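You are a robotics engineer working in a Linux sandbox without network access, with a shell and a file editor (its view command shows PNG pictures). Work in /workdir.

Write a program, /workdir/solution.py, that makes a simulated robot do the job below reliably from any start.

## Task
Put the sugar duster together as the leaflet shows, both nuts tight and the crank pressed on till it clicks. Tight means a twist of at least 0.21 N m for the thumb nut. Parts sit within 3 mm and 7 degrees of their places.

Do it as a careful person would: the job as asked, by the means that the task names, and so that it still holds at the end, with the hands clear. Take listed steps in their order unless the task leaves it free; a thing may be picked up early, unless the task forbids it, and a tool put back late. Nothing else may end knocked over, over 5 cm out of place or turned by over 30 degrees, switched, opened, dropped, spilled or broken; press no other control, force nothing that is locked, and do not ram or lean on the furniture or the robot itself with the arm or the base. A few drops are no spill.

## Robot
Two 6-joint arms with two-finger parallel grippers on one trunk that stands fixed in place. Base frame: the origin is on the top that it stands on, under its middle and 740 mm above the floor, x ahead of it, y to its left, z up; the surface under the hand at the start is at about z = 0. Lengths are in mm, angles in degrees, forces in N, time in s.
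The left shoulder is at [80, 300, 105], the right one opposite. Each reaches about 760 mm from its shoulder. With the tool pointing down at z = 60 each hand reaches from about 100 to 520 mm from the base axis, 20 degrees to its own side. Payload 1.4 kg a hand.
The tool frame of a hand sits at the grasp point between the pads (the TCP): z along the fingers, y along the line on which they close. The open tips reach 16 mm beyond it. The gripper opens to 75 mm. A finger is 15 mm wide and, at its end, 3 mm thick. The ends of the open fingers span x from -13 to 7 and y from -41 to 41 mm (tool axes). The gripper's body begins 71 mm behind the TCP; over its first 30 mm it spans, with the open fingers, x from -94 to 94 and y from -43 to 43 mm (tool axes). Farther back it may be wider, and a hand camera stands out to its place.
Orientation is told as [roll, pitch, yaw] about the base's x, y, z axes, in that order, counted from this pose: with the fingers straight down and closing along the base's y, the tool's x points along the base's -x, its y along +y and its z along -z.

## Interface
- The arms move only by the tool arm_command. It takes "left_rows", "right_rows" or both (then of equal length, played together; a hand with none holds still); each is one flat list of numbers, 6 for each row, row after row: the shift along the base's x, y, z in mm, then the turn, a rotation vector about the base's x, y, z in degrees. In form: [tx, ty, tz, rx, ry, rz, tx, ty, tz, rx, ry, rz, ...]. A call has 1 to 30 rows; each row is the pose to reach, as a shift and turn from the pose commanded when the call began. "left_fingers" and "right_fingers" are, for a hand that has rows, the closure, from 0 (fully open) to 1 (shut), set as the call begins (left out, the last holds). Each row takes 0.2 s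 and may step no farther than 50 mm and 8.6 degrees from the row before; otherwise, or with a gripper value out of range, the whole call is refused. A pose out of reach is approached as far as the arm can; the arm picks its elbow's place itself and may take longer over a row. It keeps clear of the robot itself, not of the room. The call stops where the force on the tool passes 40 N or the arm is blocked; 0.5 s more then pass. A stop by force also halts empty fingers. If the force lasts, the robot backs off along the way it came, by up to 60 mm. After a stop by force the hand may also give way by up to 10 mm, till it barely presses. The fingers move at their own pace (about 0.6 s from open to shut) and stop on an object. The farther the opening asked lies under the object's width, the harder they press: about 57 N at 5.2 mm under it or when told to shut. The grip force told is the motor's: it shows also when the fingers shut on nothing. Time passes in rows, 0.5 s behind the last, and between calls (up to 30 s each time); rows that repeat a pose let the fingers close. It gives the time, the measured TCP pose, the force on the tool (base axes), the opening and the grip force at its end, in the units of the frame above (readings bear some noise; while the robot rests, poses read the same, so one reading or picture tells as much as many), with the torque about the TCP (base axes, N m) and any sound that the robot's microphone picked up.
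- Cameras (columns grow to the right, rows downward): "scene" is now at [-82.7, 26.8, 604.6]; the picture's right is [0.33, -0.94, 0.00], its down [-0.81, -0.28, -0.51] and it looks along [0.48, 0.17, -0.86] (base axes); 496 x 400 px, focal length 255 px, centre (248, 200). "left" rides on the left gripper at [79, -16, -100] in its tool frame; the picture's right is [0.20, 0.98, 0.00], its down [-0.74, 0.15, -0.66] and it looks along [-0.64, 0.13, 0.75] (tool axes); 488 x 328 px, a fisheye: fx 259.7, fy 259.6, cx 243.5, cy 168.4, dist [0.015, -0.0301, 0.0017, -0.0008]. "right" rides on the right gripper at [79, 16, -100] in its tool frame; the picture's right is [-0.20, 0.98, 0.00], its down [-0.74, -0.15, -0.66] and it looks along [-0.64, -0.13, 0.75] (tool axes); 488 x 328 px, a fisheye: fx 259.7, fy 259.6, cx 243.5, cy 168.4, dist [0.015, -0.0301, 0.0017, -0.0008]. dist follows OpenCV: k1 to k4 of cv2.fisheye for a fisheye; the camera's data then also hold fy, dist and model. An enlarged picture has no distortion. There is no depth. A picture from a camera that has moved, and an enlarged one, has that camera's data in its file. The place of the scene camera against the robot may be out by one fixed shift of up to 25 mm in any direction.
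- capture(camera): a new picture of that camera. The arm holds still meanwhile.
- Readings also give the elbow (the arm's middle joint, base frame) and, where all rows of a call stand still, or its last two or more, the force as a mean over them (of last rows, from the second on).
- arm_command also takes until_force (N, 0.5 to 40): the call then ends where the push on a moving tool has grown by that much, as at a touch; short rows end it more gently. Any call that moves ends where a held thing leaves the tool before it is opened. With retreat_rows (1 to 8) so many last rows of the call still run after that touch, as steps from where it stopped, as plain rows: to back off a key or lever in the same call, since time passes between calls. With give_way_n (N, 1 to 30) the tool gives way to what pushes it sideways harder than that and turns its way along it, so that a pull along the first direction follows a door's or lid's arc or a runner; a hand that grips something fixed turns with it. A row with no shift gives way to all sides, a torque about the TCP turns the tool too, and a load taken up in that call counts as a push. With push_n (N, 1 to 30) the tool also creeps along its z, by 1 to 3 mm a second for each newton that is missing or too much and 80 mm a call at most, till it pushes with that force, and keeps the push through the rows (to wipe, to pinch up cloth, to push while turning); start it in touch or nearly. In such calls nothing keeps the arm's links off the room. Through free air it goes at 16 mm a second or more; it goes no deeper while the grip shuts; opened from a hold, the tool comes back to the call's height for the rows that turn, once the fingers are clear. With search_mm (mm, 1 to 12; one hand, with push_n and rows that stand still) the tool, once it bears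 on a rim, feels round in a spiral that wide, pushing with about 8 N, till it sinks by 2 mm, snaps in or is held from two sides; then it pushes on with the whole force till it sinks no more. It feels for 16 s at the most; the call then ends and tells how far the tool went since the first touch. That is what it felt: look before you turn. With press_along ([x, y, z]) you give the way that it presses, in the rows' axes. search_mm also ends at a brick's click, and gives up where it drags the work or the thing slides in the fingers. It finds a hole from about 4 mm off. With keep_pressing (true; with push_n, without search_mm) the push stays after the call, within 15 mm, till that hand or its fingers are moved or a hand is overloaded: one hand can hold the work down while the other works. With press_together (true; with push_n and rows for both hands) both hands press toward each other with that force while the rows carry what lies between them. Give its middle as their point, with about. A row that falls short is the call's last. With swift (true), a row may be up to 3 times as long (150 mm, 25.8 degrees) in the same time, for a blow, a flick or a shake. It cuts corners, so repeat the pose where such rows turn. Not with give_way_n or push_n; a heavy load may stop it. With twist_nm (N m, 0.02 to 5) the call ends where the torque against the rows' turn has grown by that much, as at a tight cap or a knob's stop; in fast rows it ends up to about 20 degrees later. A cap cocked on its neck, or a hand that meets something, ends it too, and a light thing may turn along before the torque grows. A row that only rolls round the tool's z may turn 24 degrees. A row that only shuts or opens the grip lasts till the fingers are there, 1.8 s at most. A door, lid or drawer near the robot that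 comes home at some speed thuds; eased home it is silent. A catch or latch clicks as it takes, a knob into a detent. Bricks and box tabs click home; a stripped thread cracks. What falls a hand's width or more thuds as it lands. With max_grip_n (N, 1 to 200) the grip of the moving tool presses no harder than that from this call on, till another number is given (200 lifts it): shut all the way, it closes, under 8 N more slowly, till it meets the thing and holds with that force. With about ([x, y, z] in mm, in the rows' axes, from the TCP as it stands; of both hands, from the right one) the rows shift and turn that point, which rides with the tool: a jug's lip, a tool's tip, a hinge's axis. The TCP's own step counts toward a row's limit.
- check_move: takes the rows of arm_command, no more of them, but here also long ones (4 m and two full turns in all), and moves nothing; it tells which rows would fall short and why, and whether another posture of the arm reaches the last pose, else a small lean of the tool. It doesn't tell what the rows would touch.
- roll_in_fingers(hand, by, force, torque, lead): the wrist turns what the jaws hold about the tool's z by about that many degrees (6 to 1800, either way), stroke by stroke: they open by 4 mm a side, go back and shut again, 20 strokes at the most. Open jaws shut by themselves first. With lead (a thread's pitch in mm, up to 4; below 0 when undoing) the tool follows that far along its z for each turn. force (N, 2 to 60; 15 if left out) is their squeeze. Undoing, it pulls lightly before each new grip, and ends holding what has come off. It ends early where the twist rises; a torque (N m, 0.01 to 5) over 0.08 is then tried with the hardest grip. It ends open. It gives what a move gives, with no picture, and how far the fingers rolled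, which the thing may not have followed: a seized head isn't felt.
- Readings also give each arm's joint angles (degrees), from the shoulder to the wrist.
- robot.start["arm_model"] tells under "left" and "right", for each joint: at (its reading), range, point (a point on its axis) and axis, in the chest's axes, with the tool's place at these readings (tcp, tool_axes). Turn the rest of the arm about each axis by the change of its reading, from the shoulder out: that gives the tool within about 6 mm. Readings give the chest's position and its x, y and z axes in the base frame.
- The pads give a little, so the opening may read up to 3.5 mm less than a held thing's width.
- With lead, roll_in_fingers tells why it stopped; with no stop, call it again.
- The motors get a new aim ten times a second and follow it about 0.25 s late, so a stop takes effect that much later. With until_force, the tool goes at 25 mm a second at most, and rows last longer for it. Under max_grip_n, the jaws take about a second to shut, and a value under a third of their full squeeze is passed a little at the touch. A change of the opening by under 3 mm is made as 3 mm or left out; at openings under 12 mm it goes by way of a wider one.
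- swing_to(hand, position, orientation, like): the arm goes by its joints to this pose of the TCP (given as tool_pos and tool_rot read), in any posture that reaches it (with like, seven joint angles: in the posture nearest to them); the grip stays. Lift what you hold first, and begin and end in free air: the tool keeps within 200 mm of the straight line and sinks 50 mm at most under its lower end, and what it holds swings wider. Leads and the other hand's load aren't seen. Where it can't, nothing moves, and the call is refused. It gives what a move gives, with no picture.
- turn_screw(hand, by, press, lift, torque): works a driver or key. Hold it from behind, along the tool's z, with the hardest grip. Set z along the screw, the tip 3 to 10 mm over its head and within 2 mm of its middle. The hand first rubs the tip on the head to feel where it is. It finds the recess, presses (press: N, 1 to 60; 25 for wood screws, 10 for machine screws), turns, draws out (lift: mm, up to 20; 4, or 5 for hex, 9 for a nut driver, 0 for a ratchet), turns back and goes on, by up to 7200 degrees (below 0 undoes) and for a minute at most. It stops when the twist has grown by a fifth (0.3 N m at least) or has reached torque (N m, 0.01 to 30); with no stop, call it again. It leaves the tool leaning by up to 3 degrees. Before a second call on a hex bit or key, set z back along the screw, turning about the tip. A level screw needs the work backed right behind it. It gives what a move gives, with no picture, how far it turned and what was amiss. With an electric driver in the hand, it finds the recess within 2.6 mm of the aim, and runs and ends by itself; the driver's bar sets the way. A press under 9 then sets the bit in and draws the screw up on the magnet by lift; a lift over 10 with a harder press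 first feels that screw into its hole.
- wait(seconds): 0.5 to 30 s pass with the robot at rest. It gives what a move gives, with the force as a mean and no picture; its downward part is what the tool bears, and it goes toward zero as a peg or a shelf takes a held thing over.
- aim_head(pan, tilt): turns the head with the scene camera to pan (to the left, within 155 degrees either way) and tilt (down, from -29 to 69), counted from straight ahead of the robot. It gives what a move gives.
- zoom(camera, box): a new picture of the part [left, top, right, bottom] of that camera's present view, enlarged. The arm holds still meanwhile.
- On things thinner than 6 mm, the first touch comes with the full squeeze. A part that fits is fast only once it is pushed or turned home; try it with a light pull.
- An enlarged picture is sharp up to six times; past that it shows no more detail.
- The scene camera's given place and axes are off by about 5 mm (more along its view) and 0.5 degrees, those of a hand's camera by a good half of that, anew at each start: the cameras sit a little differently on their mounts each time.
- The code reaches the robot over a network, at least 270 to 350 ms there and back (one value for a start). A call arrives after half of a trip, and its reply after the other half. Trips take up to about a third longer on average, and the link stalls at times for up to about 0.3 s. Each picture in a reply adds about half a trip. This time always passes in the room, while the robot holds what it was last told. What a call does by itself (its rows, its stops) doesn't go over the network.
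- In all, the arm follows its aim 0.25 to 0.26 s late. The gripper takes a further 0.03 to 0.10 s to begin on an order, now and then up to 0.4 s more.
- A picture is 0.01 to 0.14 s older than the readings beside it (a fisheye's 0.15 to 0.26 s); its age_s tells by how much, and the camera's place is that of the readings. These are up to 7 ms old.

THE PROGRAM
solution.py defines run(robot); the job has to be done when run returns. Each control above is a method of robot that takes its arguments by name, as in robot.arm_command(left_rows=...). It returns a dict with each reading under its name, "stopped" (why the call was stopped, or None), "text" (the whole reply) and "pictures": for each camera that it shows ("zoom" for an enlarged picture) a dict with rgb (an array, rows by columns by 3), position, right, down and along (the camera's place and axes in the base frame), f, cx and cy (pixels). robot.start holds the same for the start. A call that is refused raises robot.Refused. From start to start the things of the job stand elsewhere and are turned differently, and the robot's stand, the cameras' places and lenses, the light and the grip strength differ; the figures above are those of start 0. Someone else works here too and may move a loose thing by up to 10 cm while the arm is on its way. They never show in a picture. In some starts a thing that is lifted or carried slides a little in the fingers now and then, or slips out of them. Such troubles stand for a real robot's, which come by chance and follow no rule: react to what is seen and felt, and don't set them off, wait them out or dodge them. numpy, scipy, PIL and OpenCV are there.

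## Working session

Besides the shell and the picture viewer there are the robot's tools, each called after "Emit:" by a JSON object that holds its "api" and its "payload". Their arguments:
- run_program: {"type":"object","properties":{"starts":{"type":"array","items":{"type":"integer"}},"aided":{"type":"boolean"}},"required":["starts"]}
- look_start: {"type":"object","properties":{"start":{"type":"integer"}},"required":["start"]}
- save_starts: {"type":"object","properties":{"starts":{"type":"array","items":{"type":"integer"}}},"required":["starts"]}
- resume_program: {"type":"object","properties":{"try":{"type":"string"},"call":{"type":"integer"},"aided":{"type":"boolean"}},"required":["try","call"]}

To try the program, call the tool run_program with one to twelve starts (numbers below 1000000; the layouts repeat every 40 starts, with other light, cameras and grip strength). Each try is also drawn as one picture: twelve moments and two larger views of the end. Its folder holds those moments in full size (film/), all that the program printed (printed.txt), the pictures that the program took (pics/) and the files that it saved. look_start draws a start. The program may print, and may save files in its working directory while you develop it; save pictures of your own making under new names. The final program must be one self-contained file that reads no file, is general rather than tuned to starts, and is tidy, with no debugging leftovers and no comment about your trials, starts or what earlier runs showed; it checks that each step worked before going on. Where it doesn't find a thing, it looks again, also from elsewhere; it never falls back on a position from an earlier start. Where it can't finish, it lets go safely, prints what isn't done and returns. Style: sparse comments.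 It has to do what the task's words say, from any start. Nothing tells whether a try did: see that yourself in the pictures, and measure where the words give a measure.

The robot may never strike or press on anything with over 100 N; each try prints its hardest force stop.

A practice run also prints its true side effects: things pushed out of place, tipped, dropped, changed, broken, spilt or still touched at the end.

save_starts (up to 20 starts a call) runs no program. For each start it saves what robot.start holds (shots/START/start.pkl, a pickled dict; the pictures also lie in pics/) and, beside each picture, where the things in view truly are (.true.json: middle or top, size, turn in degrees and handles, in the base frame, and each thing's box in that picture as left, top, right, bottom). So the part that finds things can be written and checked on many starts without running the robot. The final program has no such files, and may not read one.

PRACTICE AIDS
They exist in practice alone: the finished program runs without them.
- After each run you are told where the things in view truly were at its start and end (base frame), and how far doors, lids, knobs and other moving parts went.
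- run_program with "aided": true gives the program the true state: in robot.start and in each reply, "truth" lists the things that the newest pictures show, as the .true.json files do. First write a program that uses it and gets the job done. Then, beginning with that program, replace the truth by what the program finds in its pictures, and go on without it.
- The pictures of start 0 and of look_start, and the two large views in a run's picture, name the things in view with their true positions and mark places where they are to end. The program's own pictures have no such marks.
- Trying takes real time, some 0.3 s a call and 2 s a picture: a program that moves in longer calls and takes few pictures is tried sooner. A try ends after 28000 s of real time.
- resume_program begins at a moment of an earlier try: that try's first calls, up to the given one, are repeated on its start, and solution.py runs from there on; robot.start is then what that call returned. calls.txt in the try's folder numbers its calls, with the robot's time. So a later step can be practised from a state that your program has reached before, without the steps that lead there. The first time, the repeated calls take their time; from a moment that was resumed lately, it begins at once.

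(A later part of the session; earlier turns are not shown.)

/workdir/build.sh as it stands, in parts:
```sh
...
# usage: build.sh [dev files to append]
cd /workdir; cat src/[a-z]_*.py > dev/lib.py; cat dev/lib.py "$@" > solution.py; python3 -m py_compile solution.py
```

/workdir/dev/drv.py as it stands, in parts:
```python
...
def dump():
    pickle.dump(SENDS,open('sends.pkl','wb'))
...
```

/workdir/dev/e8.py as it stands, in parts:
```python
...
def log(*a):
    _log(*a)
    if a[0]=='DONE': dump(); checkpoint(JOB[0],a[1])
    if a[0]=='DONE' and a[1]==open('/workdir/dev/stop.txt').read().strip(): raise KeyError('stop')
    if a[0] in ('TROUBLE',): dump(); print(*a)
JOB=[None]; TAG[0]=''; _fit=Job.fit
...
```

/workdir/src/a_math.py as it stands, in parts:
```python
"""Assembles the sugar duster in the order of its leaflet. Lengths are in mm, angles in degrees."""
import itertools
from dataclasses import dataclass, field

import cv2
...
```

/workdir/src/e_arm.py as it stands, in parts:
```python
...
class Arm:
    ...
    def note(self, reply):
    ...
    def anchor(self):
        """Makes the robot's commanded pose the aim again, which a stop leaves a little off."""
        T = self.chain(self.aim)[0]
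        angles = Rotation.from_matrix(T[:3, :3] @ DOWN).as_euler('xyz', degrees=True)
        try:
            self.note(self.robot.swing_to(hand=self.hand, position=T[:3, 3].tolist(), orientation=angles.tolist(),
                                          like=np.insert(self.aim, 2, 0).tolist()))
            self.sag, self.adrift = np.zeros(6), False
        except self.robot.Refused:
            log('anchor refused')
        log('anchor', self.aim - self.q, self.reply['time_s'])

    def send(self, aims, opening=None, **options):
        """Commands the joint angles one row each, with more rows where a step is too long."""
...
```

```bash
cd /workdir && cat src/j_job.py
```

```text
# ---------------------------------------------------------------- the job

@dataclass
class Step:
    """A part's seat in the base's frame, and the heights over it at which the part has to find an opening."""
    kind: Kind
    on: Kind
    x: float
    z: float
    gates: tuple


STEPS = [Step(RING, BASE, 0, 14, (24,)), Step(PAN, BASE, 0, 23, (15,)), Step(GRID, PAN, 0, 27, (20,)),
         Step(COLUMN, BASE, -SPAN, 14, (30,)), Step(COLUMN, BASE, SPAN, 14, (30,)), Step(BRIDGE, COLUMN, 0, 119, (19,)),
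         Step(NUT, COLUMN, -SPAN, 129, (9,)), Step(NUT, COLUMN, SPAN, 129, (9,)),
         Step(COLLAR, BRIDGE, 0, 113, (16,)), Step(TUBE, COLLAR, 0, 132, (11,)), Step(CUP, TUBE, 0, 138, (46,)),
         Step(PADDLE, CUP, 0, 142, (51,)), Step(LID, CUP, 0, 187, (44, 6)), Step(BUSH, PADDLE, 0, 193, (38, 10)),
         Step(CRANK, BUSH, 0, 220, (11,))]
SEAT_HEIGHTS = {step.kind: step.z for step in STEPS}
FIRST_TURN = 60
TIGHT, WRIST_FRICTION = .33, .09  # N m
NUT_GRIP = Grip((0, 0, 4.5), 28)
DRAW = 46


class Job(Hands):
    def __init__(self, robot):
        super().__init__(robot)
        self.done, self.placing, self.clicked = 0, None, False

    def see_assembly(self, arm, doubt, firm=9):
        """Corrects the assembly's pose to what the hand camera sees from here."""
        view = arm.look(np.vstack([apply(self.base.T, corners(125, 75, 14)), self.built[-1].box()]), .05)
        level = upright(*self.base.T[:2, 3], 0, yaw_of(self.base.T))
        cov = spread(doubt, doubt, 1.2, .25, .25, .4 * doubt)
        match = Fit(view, self.assembly(firm), level, cov, self.covers(arm, self.built)).best()
        log('  assembly %.2f/%d' % (match.share, match.count), logm(inv(level) @ match.T))
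        if match.share < .45:
            raise Trouble('the base is not where it was seen')
        self.move_assembly(match.T)

    def see_part(self, arm, view, thing, doubt):
        """Corrects the pose of a part on the assembly, and tells whether it is there."""
        cov = spread(doubt, doubt, .2 + .3 * doubt, .3 * doubt, .3 * doubt, thing.kind.yaw_doubt(.3 * doubt))
        match = Fit(view, [(thing.kind.shape, pose())], thing.T, cov, self.covers(arm, [thing])).best()
        log('  %s %.2f/%d' % (thing.kind.name, match.share, match.count), logm(inv(thing.T) @ match.T))
        if match.share > .5 and match.count > 30:
            thing.T = match.T
            return True
        return False

    def covered_socket(self):
        """The place along the base of a socket that has something lying on it."""
        view, match = self.head_on_base()
        plate = np.median(view.tints(apply(match.T, np.vstack([square(h, 14) for h in (30, 60)]))), axis=0)
        for x in -SPAN, SPAN:
            rim = np.vstack([square(h, 44) for h in (10, 11, 12)]) + [x, 0, 0]
            share = np.mean(norm(view.tints(apply(match.T, rim)) - plate, axis=1) > .25)
            log('  socket', x, 'covered %.3f' % share, '%.2f/%d' % (match.share, match.count))
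            if match.share > .6 and share > .025:
                return x

    def draw_base(self, x):
        """Takes the base by the socket at x and draws it that way, as straight as there is room for."""
        others, rim = [t for t in self.things() if t is not self.base], square(1, 6) * [125, 75, 1]
        ways = {angle: self.base.T[:3, :3] @ turn(2, angle)[:, 0] * np.sign(x) for angle in (0, 20, -20, 40, -40)}
        room = {angle: min(t.distance(apply(self.base.T, rim) + DRAW * way).min() for t in others)
                for angle, way in ways.items()}
        way = ways[max(ways, key=lambda angle: min(room[angle], 8) - abs(angle) / 20)]
        options = []
        for arm, azimuth, tilt in itertools.product(self.arms, range(0, 360, 90), TILTS):
            G = Grip((x, 0, 28), 28).tool(azimuth, tilt)
            stance = [pose(shift) @ self.base.T @ G for shift in (0 * way, (0, 0, 42), DRAW * way)]
            options.append((stance_costs(arm, [stance], (28, 48), others)[0] + .12 * abs(tilt - 15), arm, G))
        cost, arm, G = min(options, key=lambda option: option[0])
        log('draw', arm.hand, cost, room, way)
        if np.isinf(cost):
            return
        self.travel(arm, arm.joints(raised(self.base.T, 42) @ G), opening=48)
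        self.see_assembly(arm, 3)
        arm.slide(raised(self.base.T, 5) @ G, 5)
        arm.approach(inv(G), self.base.T, np.array([.3, .3, .3, .4, .4, .5]), [0], 1)
        arm.grip(0, max_grip_n=200)
        start, drawn, force = arm.tool(), 0, 3
        while 22 < arm.opening < 29 and drawn < DRAW - 3 and force < 16:
            T = pose(way * min(drawn + 8, DRAW)) @ start
            arm.send([arm.joints(T) + arm.sag + arm.lead(T[:3, 3], force, way)] * 3)
            before, drawn = drawn, way @ (arm.tool() @ pose(TIP) - start @ pose(TIP))[:3, 3]
            force += drawn < before + 3
            log('  drawn %.1f' % drawn, force, logm(inv(T) @ arm.tool()), arm.force, arm.opening)
        arm.relax(48)
        self.move_assembly(pose(way * drawn) @ self.base.T)
        arm.slide(raised(arm.tool(), 40), 5)
        self.see_assembly(arm, 6)

    def uncover(self):
        """Draws the base out from under what lies on one of its sockets."""
        for _ in range(2):
            x = self.covered_socket()
            if not x:
                return
            self.draw_base(-x)

    def bearers(self, step):
        things = [t for t in self.built if t.kind is step.on]
        if step.kind is NUT:
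            return [min(things, key=lambda t: norm(t.T[:3, 3] - apply(self.base.T, [step.x, 0, 0])))]
        return things

    def seat(self, step):
        """Where the part is to end, as its bearers stand now."""
        seat = self.base.T @ pose((step.x, 0, step.z))
        if step.on is not BASE:
            tops = np.array([apply(inv(seat) @ t.T, [0, 0, t.kind.height]) for t in self.bearers(step)])
            yaw = wrap(np.degrees(np.arctan2(*(tops[1] - tops[0])[1::-1])), 180) if len(tops) == 2 else 0
            seat = seat @ upright(*tops.mean(0)[:2], 0, yaw)
        return seat

    def sight_seat(self, step, gate, wide):
        load, arm = self.load, self.load.plan.arm
        load.thing.T = arm.tool() @ load.T
        if wide:
            self.see_assembly(arm, 3)
        mouth = Thing(step.kind, raised(self.seat(step), gate - 15))
        view = arm.look(np.r_[load.thing.box(3), mouth.box(3)], .03)
        self.see_load(1, view)
        for thing in [] if step.on is BASE else self.bearers(step):
            if not self.see_part(arm, view, thing, 1):
                self.see_part(arm, view, thing, 2.5)

    def height(self, goal):
        return -self.load.plan.arm.miss(self.load.T, goal)[2]

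    def push(self, goal, force, shake=0):
        """Bears down on the load where it is."""
        arm = self.load.plan.arm
        way = np.sign(arm.rates(goal[:3, 3])[2]) * [0, -1, -1, 0, 0, 0]
        aim = arm.joints(raised(goal, self.height(goal)) @ inv(self.load.T)) + arm.sag + SLIDING * way
        arm.shake(aim + arm.lead(goal[:3, 3], force), shake)

    def sink(self, goal, aim, enough):
        """Lowers the load along the goal's axis toward the aim, stage by stage, and tells whether it gets low enough."""
        arm, shakes = self.load.plan.arm, [0, 1.8, 2.8]
        while True:
            start = self.height(goal)
            stage = aim if start - aim < 13 else start - 10
            arm.slide(raised(goal, stage) @ inv(self.load.T), 3, learn=False)
            reached = self.height(goal)
            log('  sink to', enough, 'at %.2f' % reached, arm.miss(self.load.T, goal), arm.force)
            if stage == aim and reached < enough:
                return True
            while (stage == aim or reached > start - 4) and self.height(goal) > max(reached - 1, enough):
                if not shakes:
                    return False
                shake = shakes.pop(0)
                self.push(goal, 1.5 if shake else 3, shake)
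                log('  pushed', shake, arm.miss(self.load.T, goal), arm.force)

    def enter(self, step):
        """Brings the load over its seat and through the gates."""
        load, arm, kind = self.load, self.load.plan.arm, step.kind
        yaw = yaw_of(inv(self.seat(step)) @ load.plan.seat)
        weights = np.array([1, 1, .35, .4, .4, 1.7 if kind is BRIDGE else .4 if kind.symmetry else .1])
        self.travel(arm, arm.joints(raised(load.plan.seat, step.gates[0] + 16) @ inv(load.T)))
        self.sight_seat(step, step.gates[0], True)
        for gate, lower in itertools.zip_longest(step.gates, step.gates[1:]):
            depths = (lower + 9, lower + 14) if lower else (gate - 7, gate - 1.8) if kind is NUT else (gate - 9, gate - 3.5)
            for attempt in range(6):
                arm.slide(raised(spun(self.seat(step), yaw), gate + 11) @ inv(load.T), 4)
                self.sight_seat(step, gate, attempt > 0 and step.on is BASE)
                goal = spun(self.seat(step), yaw)
                arm.approach(load.T, raised(goal, gate), weights, (6.5, 2.5))
                log('  over gate', arm.miss(load.T, raised(goal, gate)))
                arm.nudge(load.T, raised(goal, gate - 4), weights, learn=False)
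                if self.sink(goal, *depths):
                    break
                arm.slide(raised(goal, self.height(goal) + 12) @ inv(load.T), 4)
            else:
                raise Trouble(f'the {kind.name} does not go in')
        return goal

    def arc(self, arm, nut, G):
        """The widest range of turns round the nut that the hand can make."""
        angles, others = np.arange(-180, 360, 6), [t for t in self.things() if t is not nut]
        joints = [[arm.joints(raised(spun(nut.T, a), h) @ G, exact=False) for h in (-7, 22)] for a in angles]
        free = np.array([all(arm.leeway(q) > 7 and own_gap(arm, q, 42) > 12 for q in qs) for qs in joints])
        if free.any():
            free[free] = clearances([hand_balls(arm, spun(nut.T, a) @ G, 40) for a in angles[free]], others).min(1) > 8
        runs = [list(run) for ok, run in itertools.groupby(range(len(angles)), free.__getitem__) if ok]
        return angles[max(runs, key=len, default=[0])]

    def stroke(self, arm, T, G, start, end, force=0, pace=7, **options):
        n = 1 + int(abs(end - start) / pace)
        path = [arm.joints(spun(T, a) @ G) + arm.lead(T[:3, 3], force) for a in np.linspace(start, end, n + 1)[1:]]
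        arm.follow(path, learn=False, **options)

    def drive(self, arm, T, G, angle, last, slow):
        """One stroke with the nut in the fingers, in small steps once it resists. Gives the twists read."""
        if not slow:
            try:
                self.stroke(arm, T, G, angle, last, twist_nm=.12)
                return []
            except Trouble:
                if 'torque' not in arm.stop:
                    raise
                angle = last + (yaw_of(inv(spun(T, last - 20)) @ arm.tool() @ inv(G)) % 360 - 20)
        twists = [0]
        while angle > last and twists[-1] < TIGHT:
            self.stroke(arm, T, G, angle, angle - 3, hold=2)
            angle -= 3
            twists.append(arm.torque[2] - WRIST_FRICTION)
            log('  a %.0f' % angle, arm.miss(inv(G), spun(T, angle)), arm.torque, arm.opening, arm.reply['time_s'])
        return twists

    def tighten(self, nut):
        """Runs the nut down, stroke by stroke, till the twist has risen far enough."""
        options = [(arm, NUT_GRIP.tool(0, tilt)) for arm in self.arms for tilt in TILTS]
        arcs = [self.arc(arm, nut, G) for arm, G in options]
        best = np.argmax([len(arc) - 4 * parked(arm) for arc, (arm, _) in zip(arcs, options)])
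        (arm, G), first, last = options[best], arcs[best][-1], arcs[best][0]
        log('tighten', arm.hand, lean_of(G @ pose(R=DOWN)), first, last)
        if first - last < 30:
            raise Trouble('no hand can turn the nut')
        yaw, twists = yaw_of(nut.T), []
        self.travel(arm, arm.joints(raised(spun(nut.T, first), 22) @ G), opening=42)
        for count in range(3600 // (first - last)):
            if count % 5 == 0:
                if not self.spot(arm, arm.look(nut.box(8)), nut, 2.5):
                    raise Trouble('the nut is not where it was seen')
                nut.T = upright(*nut.T[:3, 3], yaw)
                arm.slide(spun(nut.T, first) @ G, 4, learn=count == 0)
            arm.grip(0, max_grip_n=200)
            if not 22 < arm.opening < 29:
                raise Trouble('the nut was not caught')
            twists = self.drive(arm, nut.T, G, first, last, 0 < len(twists) < 6 or max(twists, default=0) > .1)
            log('  stroke', count, arm.miss(inv(G), spun(nut.T, last)), arm.torque, arm.opening, arm.reply['time_s'])
            arm.relax(40)
            if max(twists, default=0) >= TIGHT:
                return arm.slide(raised(arm.tool(), 22), 5, learn=False)
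            nut.T = raised(nut.T, (last - first) / 360 * (not twists))
            self.stroke(arm, nut.T, G, last, first)
        raise Trouble('the nut does not get tight')

    def press(self, goal):
        """Presses the crank on, harder and harder, till it clicks."""
        load, arm = self.load, self.load.plan.arm
        for force in range(8, 34, 3):
            self.push(goal, force)
            log('  press', force, arm.miss(load.T, goal), arm.force, arm.opening)
            self.clicked = 'snap' in arm.reply['text'] or 'click' in arm.reply['text']
            if self.clicked:
                break
        arm.send([arm.q + arm.sag] * 3)

    def hopper_errors(self, lid, crank):
        """How far the lid is off the base's axis and the crank off its line, as both hands see it from above."""
        offsets = []
        for arm in self.arms:
            if self.stand_over(arm, apply(self.base.T, [0, 0, 90])):
                self.see_assembly(arm, 2, 3)
                for thing in lid, crank:
                    T = inv(self.base.T) @ thing.T
                    thing.T = self.base.T @ upright(*T[:2, 3], SEAT_HEIGHTS[thing.kind], yaw_of(T))
                self.see_part(arm, arm.look(crank.box(5)), crank, 3)
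                if self.see_part(arm, arm.look(lid.box(12)), lid, 2):
                    offsets.append(apply(inv(self.base.T) @ lid.T, [0, 0, 16]) * [1, 1, 0])
        log('  OFFSETS', *offsets, wrap(yaw_of(inv(self.base.T) @ crank.T), 180))
        if not offsets:
            raise Trouble('the lid is not where it was seen')
        return np.mean(offsets, axis=0), wrap(yaw_of(inv(self.base.T) @ crank.T), 180)

    def shift_hopper(self, lid, crank, plan, shift, twist):
        """Takes the crank's hub, turns it by the twist and pushes it sideways till the lid has made the shift."""
        arm, push = plan.arm, np.zeros(3)
        self.hover(crank, plan)
        self.close_in(crank, plan)
        if not self.see_part(arm, arm.look(lid.box(8)), lid, 2):
            raise Trouble('the lid is not where it was seen')
        goal, hub = lid.T[:3, 3] + shift, arm.tool() @ inv(plan.tool)
        hub = upright(*crank.T[:2, 3], hub[2, 3] + 1, yaw_of(hub) + twist)
        arm.grip(0, max_grip_n=200)
        self.stroke(arm, hub, plan.tool, -twist, 0, pace=3)
        aim, crank.T = arm.joints(pose(shift) @ hub @ plan.tool) + arm.sag, spun(crank.T, twist)
        for _ in range(12):
            if not self.see_part(arm, arm.look(lid.box(8)), lid, 1.5):
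                break
            miss = (goal - lid.T[:3, 3]) * [1, 1, 0]
            log('  centre', miss, push, arm.miss(inv(plan.tool), pose(shift) @ hub))
            if norm(miss) < .6 or norm(push) > 4:
                break
            push += .3 * miss / max(1, norm(miss) / 2)
            arm.shake(aim + arm.lead(hub[:3, 3], 1, push), 1)
        self.let_go(crank, plan)

    def centre_hopper(self):
        """Takes up the play of the stacked parts, so that they stand over the middle of the base."""
        lid, crank = (next(t for t in self.built if t.kind is kind) for kind in (LID, CRANK))
        offset, twist = self.hopper_errors(lid, crank)
        for rounds in range(4):
            if norm(offset) < 1.4 + .2 * rounds and abs(twist) < 4:
                return
            crank.T = self.base.T @ upright(*offset[:2], SEAT_HEIGHTS[CRANK], yaw_of(inv(self.base.T) @ crank.T))
            for turn_by in np.clip(-twist, -25, 25), 0:
                plan = self.plan(crank, Target([crank.T], [pose(), upright(0, 0, 0, turn_by)]), self.arms)
                if plan:
                    self.shift_hopper(lid, crank, plan, -self.base.T[:3, :3] @ offset, turn_by)
                    offset, twist = self.hopper_errors(lid, crank)
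                    break
        if norm(offset) > 2.5:
            raise Trouble('the hopper does not stand over the middle of the base')

    def target(self, step):
        seats = [spun(self.seat(step), a) for a in (turns(step.kind) if step.kind is not CRANK else (0, 180))]
        passes = [pose(), pose((0, 0, step.gates[0] + 14))]
        return Target(seats, passes + [upright(0, 0, 6, -FIRST_TURN - 5)] * (step.kind is NUT))

    def sits(self, step, height, slack):
        """Looks whether the newest part sits at its place, a second time from above if it does not seem to."""
        thing, seat = self.built[-1], pose((step.x, 0, step.z + height))
        busy = [arm for arm in self.arms if not parked(arm)]
        for i, arm in enumerate(busy + self.nearest_first(thing.T[:3, 3])[:1]):
            if i < len(busy) or self.stand_over(arm, thing.T[:3, 3] * [1, 1, .6]):
                self.see_assembly(arm, 2)
                found = self.see_part(arm, arm.look(thing.box(8)), thing, 3)
                off = inv(self.base.T @ seat) @ thing.T
                log('  PLACED', logm(off))
                if found and off[2, 3] < slack and norm(off[:2, 3]) < 7 and lean_of(off) < 3:
                    thing.T = self.base.T @ seat @ upright(*off[:2, 3], 0, yaw_of(off))
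                    return True
        return False

    def place(self, step):
        kind, seat = step.kind, self.seat(step)
        if self.built[-1] is self.placing:
            return
        thing = min((t for t in self.loose if t.kind is kind), key=lambda t: norm((t.T - seat)[:3, 3]), default=None)
        if not thing:
            raise Trouble(f'the {kind.name} was not found')
        self.fetch(thing, self.target(step))
        load, goal = self.load, self.enter(step)
        if kind is NUT:
            self.stroke(load.plan.arm, raised(goal, 6), inv(load.T), 0, -FIRST_TURN, force=3)
        elif kind is CRANK:
            self.press(goal)
        else:
            self.sink(goal, -4, 2.5)
        thing.T, self.load, self.placing = raised(goal, 6 * (kind is NUT)), None, thing
        self.built.append(thing)
        self.let_go(thing, load.plan)

    def fit(self, step):
        """Puts a part in its place, anew if it does not sit there."""
        nut = step.kind is NUT
        for _ in range(3):
            self.placing = None
            self.attempt(self.place, step)
            if self.attempt(self.sits, step, 6 * nut, 4 if nut else 2) or self.clicked:
                break
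            log('TROUBLE', 'does not sit', step.kind.name)
            self.loose.append(self.built.pop())
        else:
            raise Trouble(f'the {step.kind.name} does not sit in its place')
        if nut:
            self.attempt(self.tighten, self.built[-1])
            if not self.attempt(self.sits, step, 0, 2.5):
                raise Trouble('the thumb nut is tight before it is down')

    def back_off(self, arm):
        """Lifts the hand straight out of where it is, as far as the arm reaches."""
        T = arm.tool()
        heights = [h for h in range(10, 70, 10) if arm.leeway(arm.joints(raised(T, h))) > 3]
        if heights and not parked(arm):
            arm.slide(raised(T, heights[-1]), 5, learn=False)

    def free_hands(self):
        if self.load and not self.load.held():
            self.last.T, self.load = self.load.plan.arm.tool() @ self.load.T, None
        for arm in self.arms:
            if not self.load and arm.reply[arm.hand + '_grasp_force'] > 3:
                arm.relax(min(arm.opening + 9, 75))
            self.back_off(arm)
        if self.load:
            self.set_aside()

    def recover(self):
        """Empties and clears the hands, and brings what is known of the table up to date."""
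        self.tries += 1
        if self.trying is not None:
            self.failed.append(self.trying)
        self.trying = None
        self.free_hands()
        self.follow_base()
        if self.missing():
            self.look_again((self.last or self.base).T[:3, 3])

    def attempt(self, action, *arguments):
        for tries in itertools.count():
            try:
                if tries:
                    self.recover()
                return action(*arguments)
            except (Trouble, self.robot.Refused) as trouble:
                log('TROUBLE', trouble, max(a.reply['time_s'] for a in self.arms))
                if tries == 5:
                    raise

    def assemble(self):
        if len(self.built) == 1:
            self.attempt(self.uncover)
            log('DONE', 'uncover')
        for step in STEPS[len(self.built) - 1:]:
            self.fit(step)
            self.done, self.trying, self.failed = self.done + 1, None, []
            log('DONE', step.kind.name)
        self.attempt(self.centre_hopper)

    def leave(self):
        """Puts down what is held and takes the hands clear."""
        for _ in range(3):
            try:
                if self.load or self.done < len(STEPS):
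                    self.free_hands()
                return self.park_idle()
            except (Trouble, self.robot.Refused) as trouble:
                print(f'While clearing the hands: {trouble}.')


def run(robot):
    job = Job(robot)
    try:
        job.survey()
        job.assemble()
        print('The sugar duster is put together.')
    except (Trouble, robot.Refused) as trouble:
        undone = [step.kind.name for step in STEPS[job.done:]] or ['centring the hopper']
        print(f'Stopped, as {trouble}. Not done: {", ".join(undone)}.')
    job.leave()
```

```bash
cd /workdir && cat > dev/strip.py <<'EOF'
# builds the self-contained solution.py from src, without the log lines
import ast,glob,sys
src=''.join(open(f).read() for f in sorted(glob.glob('/workdir/src/[a-z]_*.py')))
lines=src.split('\n'); drop=set()
for node in ast.walk(ast.parse(src)):
    for name in ('body','orelse','finalbody'):
        body=getattr(node,name,None)
        if isinstance(body,list):
            logs=[s for s in body if isinstance(s,ast.Expr) and isinstance(s.value,ast.Call) and getattr(s.value.func,'id','')=='log']
            if logs and len(logs)==len(body): print('EMPTY BLOCK at',logs[0].lineno, lines[logs[0].lineno-1])
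            for s in logs: drop|=set(range(s.lineno-1,s.end_lineno))
out='\n'.join(l for i,l in enumerate(lines) if i not in drop).rstrip('\n')+'\n'
assert 'log(' not in out.replace('np.log(','')
compile(out,'solution.py','exec')
open(sys.argv[1] if len(sys.argv)>1 else '/workdir/solution.py','w').write(out); print(len(out.split('\n')),'lines')
EOF
python3 - <<'EOF'
import re
p='/workdir/src/e_arm.py'; s=open(p).read()
s=s.replace("""        try:
            self.note(self.robot.swing_to(hand=self.hand, position=T[:3, 3].tolist(), orientation=angles.tolist(),
                                          like=np.insert(self.aim, 2, 0).tolist()))
            self.sag, self.adrift = np.zeros(6), False
        except self.robot.Refused:
            log('anchor refused')
        log('anchor', self.aim - self.q, self.reply['time_s'])
""","""        with suppress(self.robot.Refused):
            self.note(self.robot.swing_to(hand=self.hand, position=T[:3, 3].tolist(), orientation=angles.tolist(),
                                          like=np.insert(self.aim, 2, 0).tolist()))
            self.sag, self.adrift = np.zeros(6), False
        log('anchor', self.adrift, self.aim - self.q, self.reply['time_s'])
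""")
open(p,'w').write(s)
p='/workdir/src/a_math.py'; s=open(p).read()
s=s.replace("import itertools\n","import itertools\nfrom contextlib import suppress\n")
open(p,'w').write(s)
p='/workdir/src/j_job.py'; s=open(p).read()
s=s.replace("""                if tries == 5:
                    raise
""","""                if tries == 5:
                    raise
                print(f'Trying again, as {trouble}.')
""")
open(p,'w').write(s)
p='/workdir/dev/e8.py'; s=open(p).read()
s=s.replace("dump(); print(*a)","dump()")
open(p,'w').write(s)
EOF
python3 dev/strip.py /tmp/final.py; python3 -m pyflakes /tmp/final.py 2>&1 | head; echo 'bearing ring' > dev/stop.txt; ./build.sh dev/drv.py dev/e8.py; cat dev/lg.sh
```

```text
1904 lines
python3.13: No module named pyflakes
#!/bin/bash
# lg.sh RUN [from-pattern] : short log
f=/workdir/runs/$1/log.txt
grep -v "nudge\|  spot\|  tray\|  load\|^found\|  assembly\|TEXT stops so far: [0-9]*, the hardest at [0-9]* N$\|^CHECK" $f | cut -c1-${W:-150} | awk -v p="${2:-.}" '$0~p{on=1} on'
```

Emit:
{"api": "run_program", "payload": {"starts": [7], "aided": true}}

```text
start 7: the program ran to its end; ended at 281 s after 111 calls; force stops 0; side effects: none; picture: runs/039_start7/film.png
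truly, at the start (base frame, mm): duster base middle [390.0, 173.0, 22.0], turned 178.0 degrees; bearing ring middle [300.0, 391.0, 9.0], turned 132.0 degrees; catch pan middle [283.0, 529.0, 16.0], turned -86.0 degrees; wire grid middle [439.0, 539.0, 17.0], turned -86.0 degrees; hopper bridge middle [488.0, -110.0, 17.0], turned -90.0 degrees; square column middle [492.0, 437.0, 66.0], turned -86.0 degrees; spout collar middle [236.0, -52.0, 19.0], turned -3.0 degrees; hopper tube middle [114.0, -92.0, 26.0], turned 178.0 degrees; sieve cup middle [132.0, -176.0, 28.0], turned -23.0 degrees; stirring paddle middle [335.0, -25.0, 49.0], turned -90.0 degrees; hopper lid middle [335.0, -110.0, 12.0], turned -90.0 degrees; shaft bush middle [295.0, 14.0, 14.0], turned -83.0 degrees; thumb nut middle [361.0, 353.0, 11.0], turned -63.0 degrees; thumb nut middle [402.0, 441.0, 11.0], turned -70.0 degrees; crank handle middle [395.0, -108.0, 19.0], turned 72.0 degrees; pan tray middle [364.0, 474.0, 12.0], turned -86.0 degrees
truly, at the end (base frame, mm): duster base middle [349.0, 173.0, 22.0], turned 178.0 degrees; bearing ring middle [349.0, 174.0, 19.0], turned 84.0 degrees; catch pan middle [283.0, 529.0, 16.0], turned -86.0 degrees; wire grid middle [439.0, 538.0, 17.0], turned -86.0 degrees; hopper bridge middle [488.0, -110.0, 17.0], turned -90.0 degrees; square column middle [492.0, 437.0, 66.0], turned -86.0 degrees; square column middle [495.0, 382.0, 66.0], turned -86.0 degrees; spout collar middle [236.0, -52.0, 19.0], turned -3.0 degrees; hopper tube middle [114.0, -92.0, 26.0], turned 178.0 degrees; sieve cup middle [132.0, -176.0, 28.0], turned -23.0 degrees; stirring paddle middle [335.0, -25.0, 49.0], turned -90.0 degrees; hopper lid middle [335.0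, -110.0, 12.0], turned -90.0 degrees; shaft bush middle [295.0, 14.0, 14.0], turned -83.0 degrees; thumb nut middle [361.0, 353.0, 11.0], turned -63.0 degrees; thumb nut middle [402.0, 441.0, 11.0], turned -70.0 degrees; crank handle middle [395.0, -108.0, 19.0], turned 72.0 degrees
bearing ring KeyError('stop')
cpu 54 mem 249
```

```bash
cd /workdir && echo none > dev/stop.txt; dev/lg.sh 039_start7 | head -40
```

```text
   TRUTH thumb nut [402. 441.  11.] -70.0 {'tilt': 0}
   TRUTH square column [495. 382.  66.] -86.0 {'tilt': 0}
shift [-12.85  -4.6    0.  ] [ 0.    0.   -9.33]
vs truth base [-5. -3.  0.]; bearing ring [-4. -4.  0.]; catch pan [-6. -4.  0.]; wire grid [-5. -3.  0.]; bridge [-5. -1.  0.]; column [-5. -2.  0.];
  socket -98 covered 0.568 0.84/264
draw left 0.5113608495300259 {0: np.float64(66.33272359060217), 20: np.float64(54.93225245756622), -20: np.float64(50.94009738729872), 40: np.float64(
  drawn 2.6 4 [-5.2  -0.73  1.51  0.14 -0.03  0.15] [10.3  0.6  0.4] 28.1
  drawn 3.2 5 [-6.95 -0.95  2.06  0.2  -0.49  0.23] [10.7  0.4 -0.7] 28.1
  drawn 3.5 6 [-7.24 -0.92  2.19  0.3  -0.66  0.23] [11.7 -1.5 -1.1] 28.1
  drawn 4.4 7 [-6.52 -1.    1.96  0.25 -0.72  0.1 ] [12.2 -0.6  0.4] 28.1
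  drawn 5.7 8 [-6.28 -0.72  2.07  0.27 -0.72  0.27] [12.2 -0.5  0.5] 28.1
  drawn 8.9 8 [-4.33 -0.56  1.72  0.33 -0.51  0.32] [11.7 -2.2  0.6] 28.1
  drawn 12.0 8 [-4.49 -0.68  1.57  0.34 -0.37  0.25] [11.7 -0.5  0. ] 28.1
  drawn 15.4 8 [-4.27 -0.98  1.65  0.35 -0.35  0.27] [12.4 -1.1 -0.3] 28.1
  drawn 19.0 8 [-3.98 -0.89  1.67  0.29 -0.31  0.29] [12.5 -0.4  0.5] 28.1
  drawn 23.4 8 [-3.32 -1.27  1.3   0.26 -0.15  0.15] [12.  -0.7  0.3] 28.1
  drawn 28.1 8 [-3.09 -0.9   1.33  0.32 -0.12  0.22] [11.2 -3.2  0.7] 28.1
  drawn 32.8 8 [-3.   -0.94  1.23  0.38 -0.15  0.32] [11.8 -1.3  0.7] 28.1
  drawn 37.1 8 [-3.46 -1.01  1.41  0.34 -0.18  0.32] [11.7 -1.1  0.7] 28.1
  drawn 42.1 8 [-2.76 -0.63  1.23  0.31  0.06  0.38] [11.4 -1.6 -0.9] 28.1
  drawn 42.2 9 [-3.57 -0.71  1.38  0.33  0.03  0.3 ] [11.7 -1.  -0.8] 28.1
  drawn 45.7 9 [-0.23 -0.91  0.67  0.34  0.23  0.37] [12.  -0.5  1.3] 28.1
   TRUTH duster base [349. 173.  22.] 178.0 {'tilt': 0}
  socket -98 covered 0.000 0.93/267
  socket 98 covered 0.000 0.93/267
DONE uncover
bearing ring left cost 10.5 tilt 15 50 235.7
  at grip [ 0.4   0.12 -0.38  0.09  0.31  0.84]
  opening 30.4 32
  over gate [-0.36  0.2  -3.29  0.81  0.45 -4.58]
  sink to 20.5 at 14.90 [ -0.13  -0.15 -14.9    0.11  -0.    -0.07] [ 1.5 -0.2  3.1]
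  sink to 2.5 at 5.26 [-0.57 -0.47 -5.26 -0.09  0.09 -0.18] [0.4 0.4 3.9]
  sink to 2.5 at 0.38 [-0.43 -0.56 -0.38 -0.08  0.09 -0.18] [ 1.9 -1.1  7.2]
   TRUTH bearing ring [349. 174.  19.] 84.0 {'tilt': 0}
  bearing ring 0.88/353 [-0.23  0.35  0.14  0.1   0.04  0.  ]
  PLACED [  0.03  -0.42   0.14  -0.01   0.15 150.  ]
DONE bearing ring
Traceback (most recent call last):
  File "solution.py", line 2040, in run
    TAG[0]='end'; job.done=len(job.built)-1; job.clicked=getattr(job,'clicked',False); job.assemble(); print('all done'); job.leave()
```

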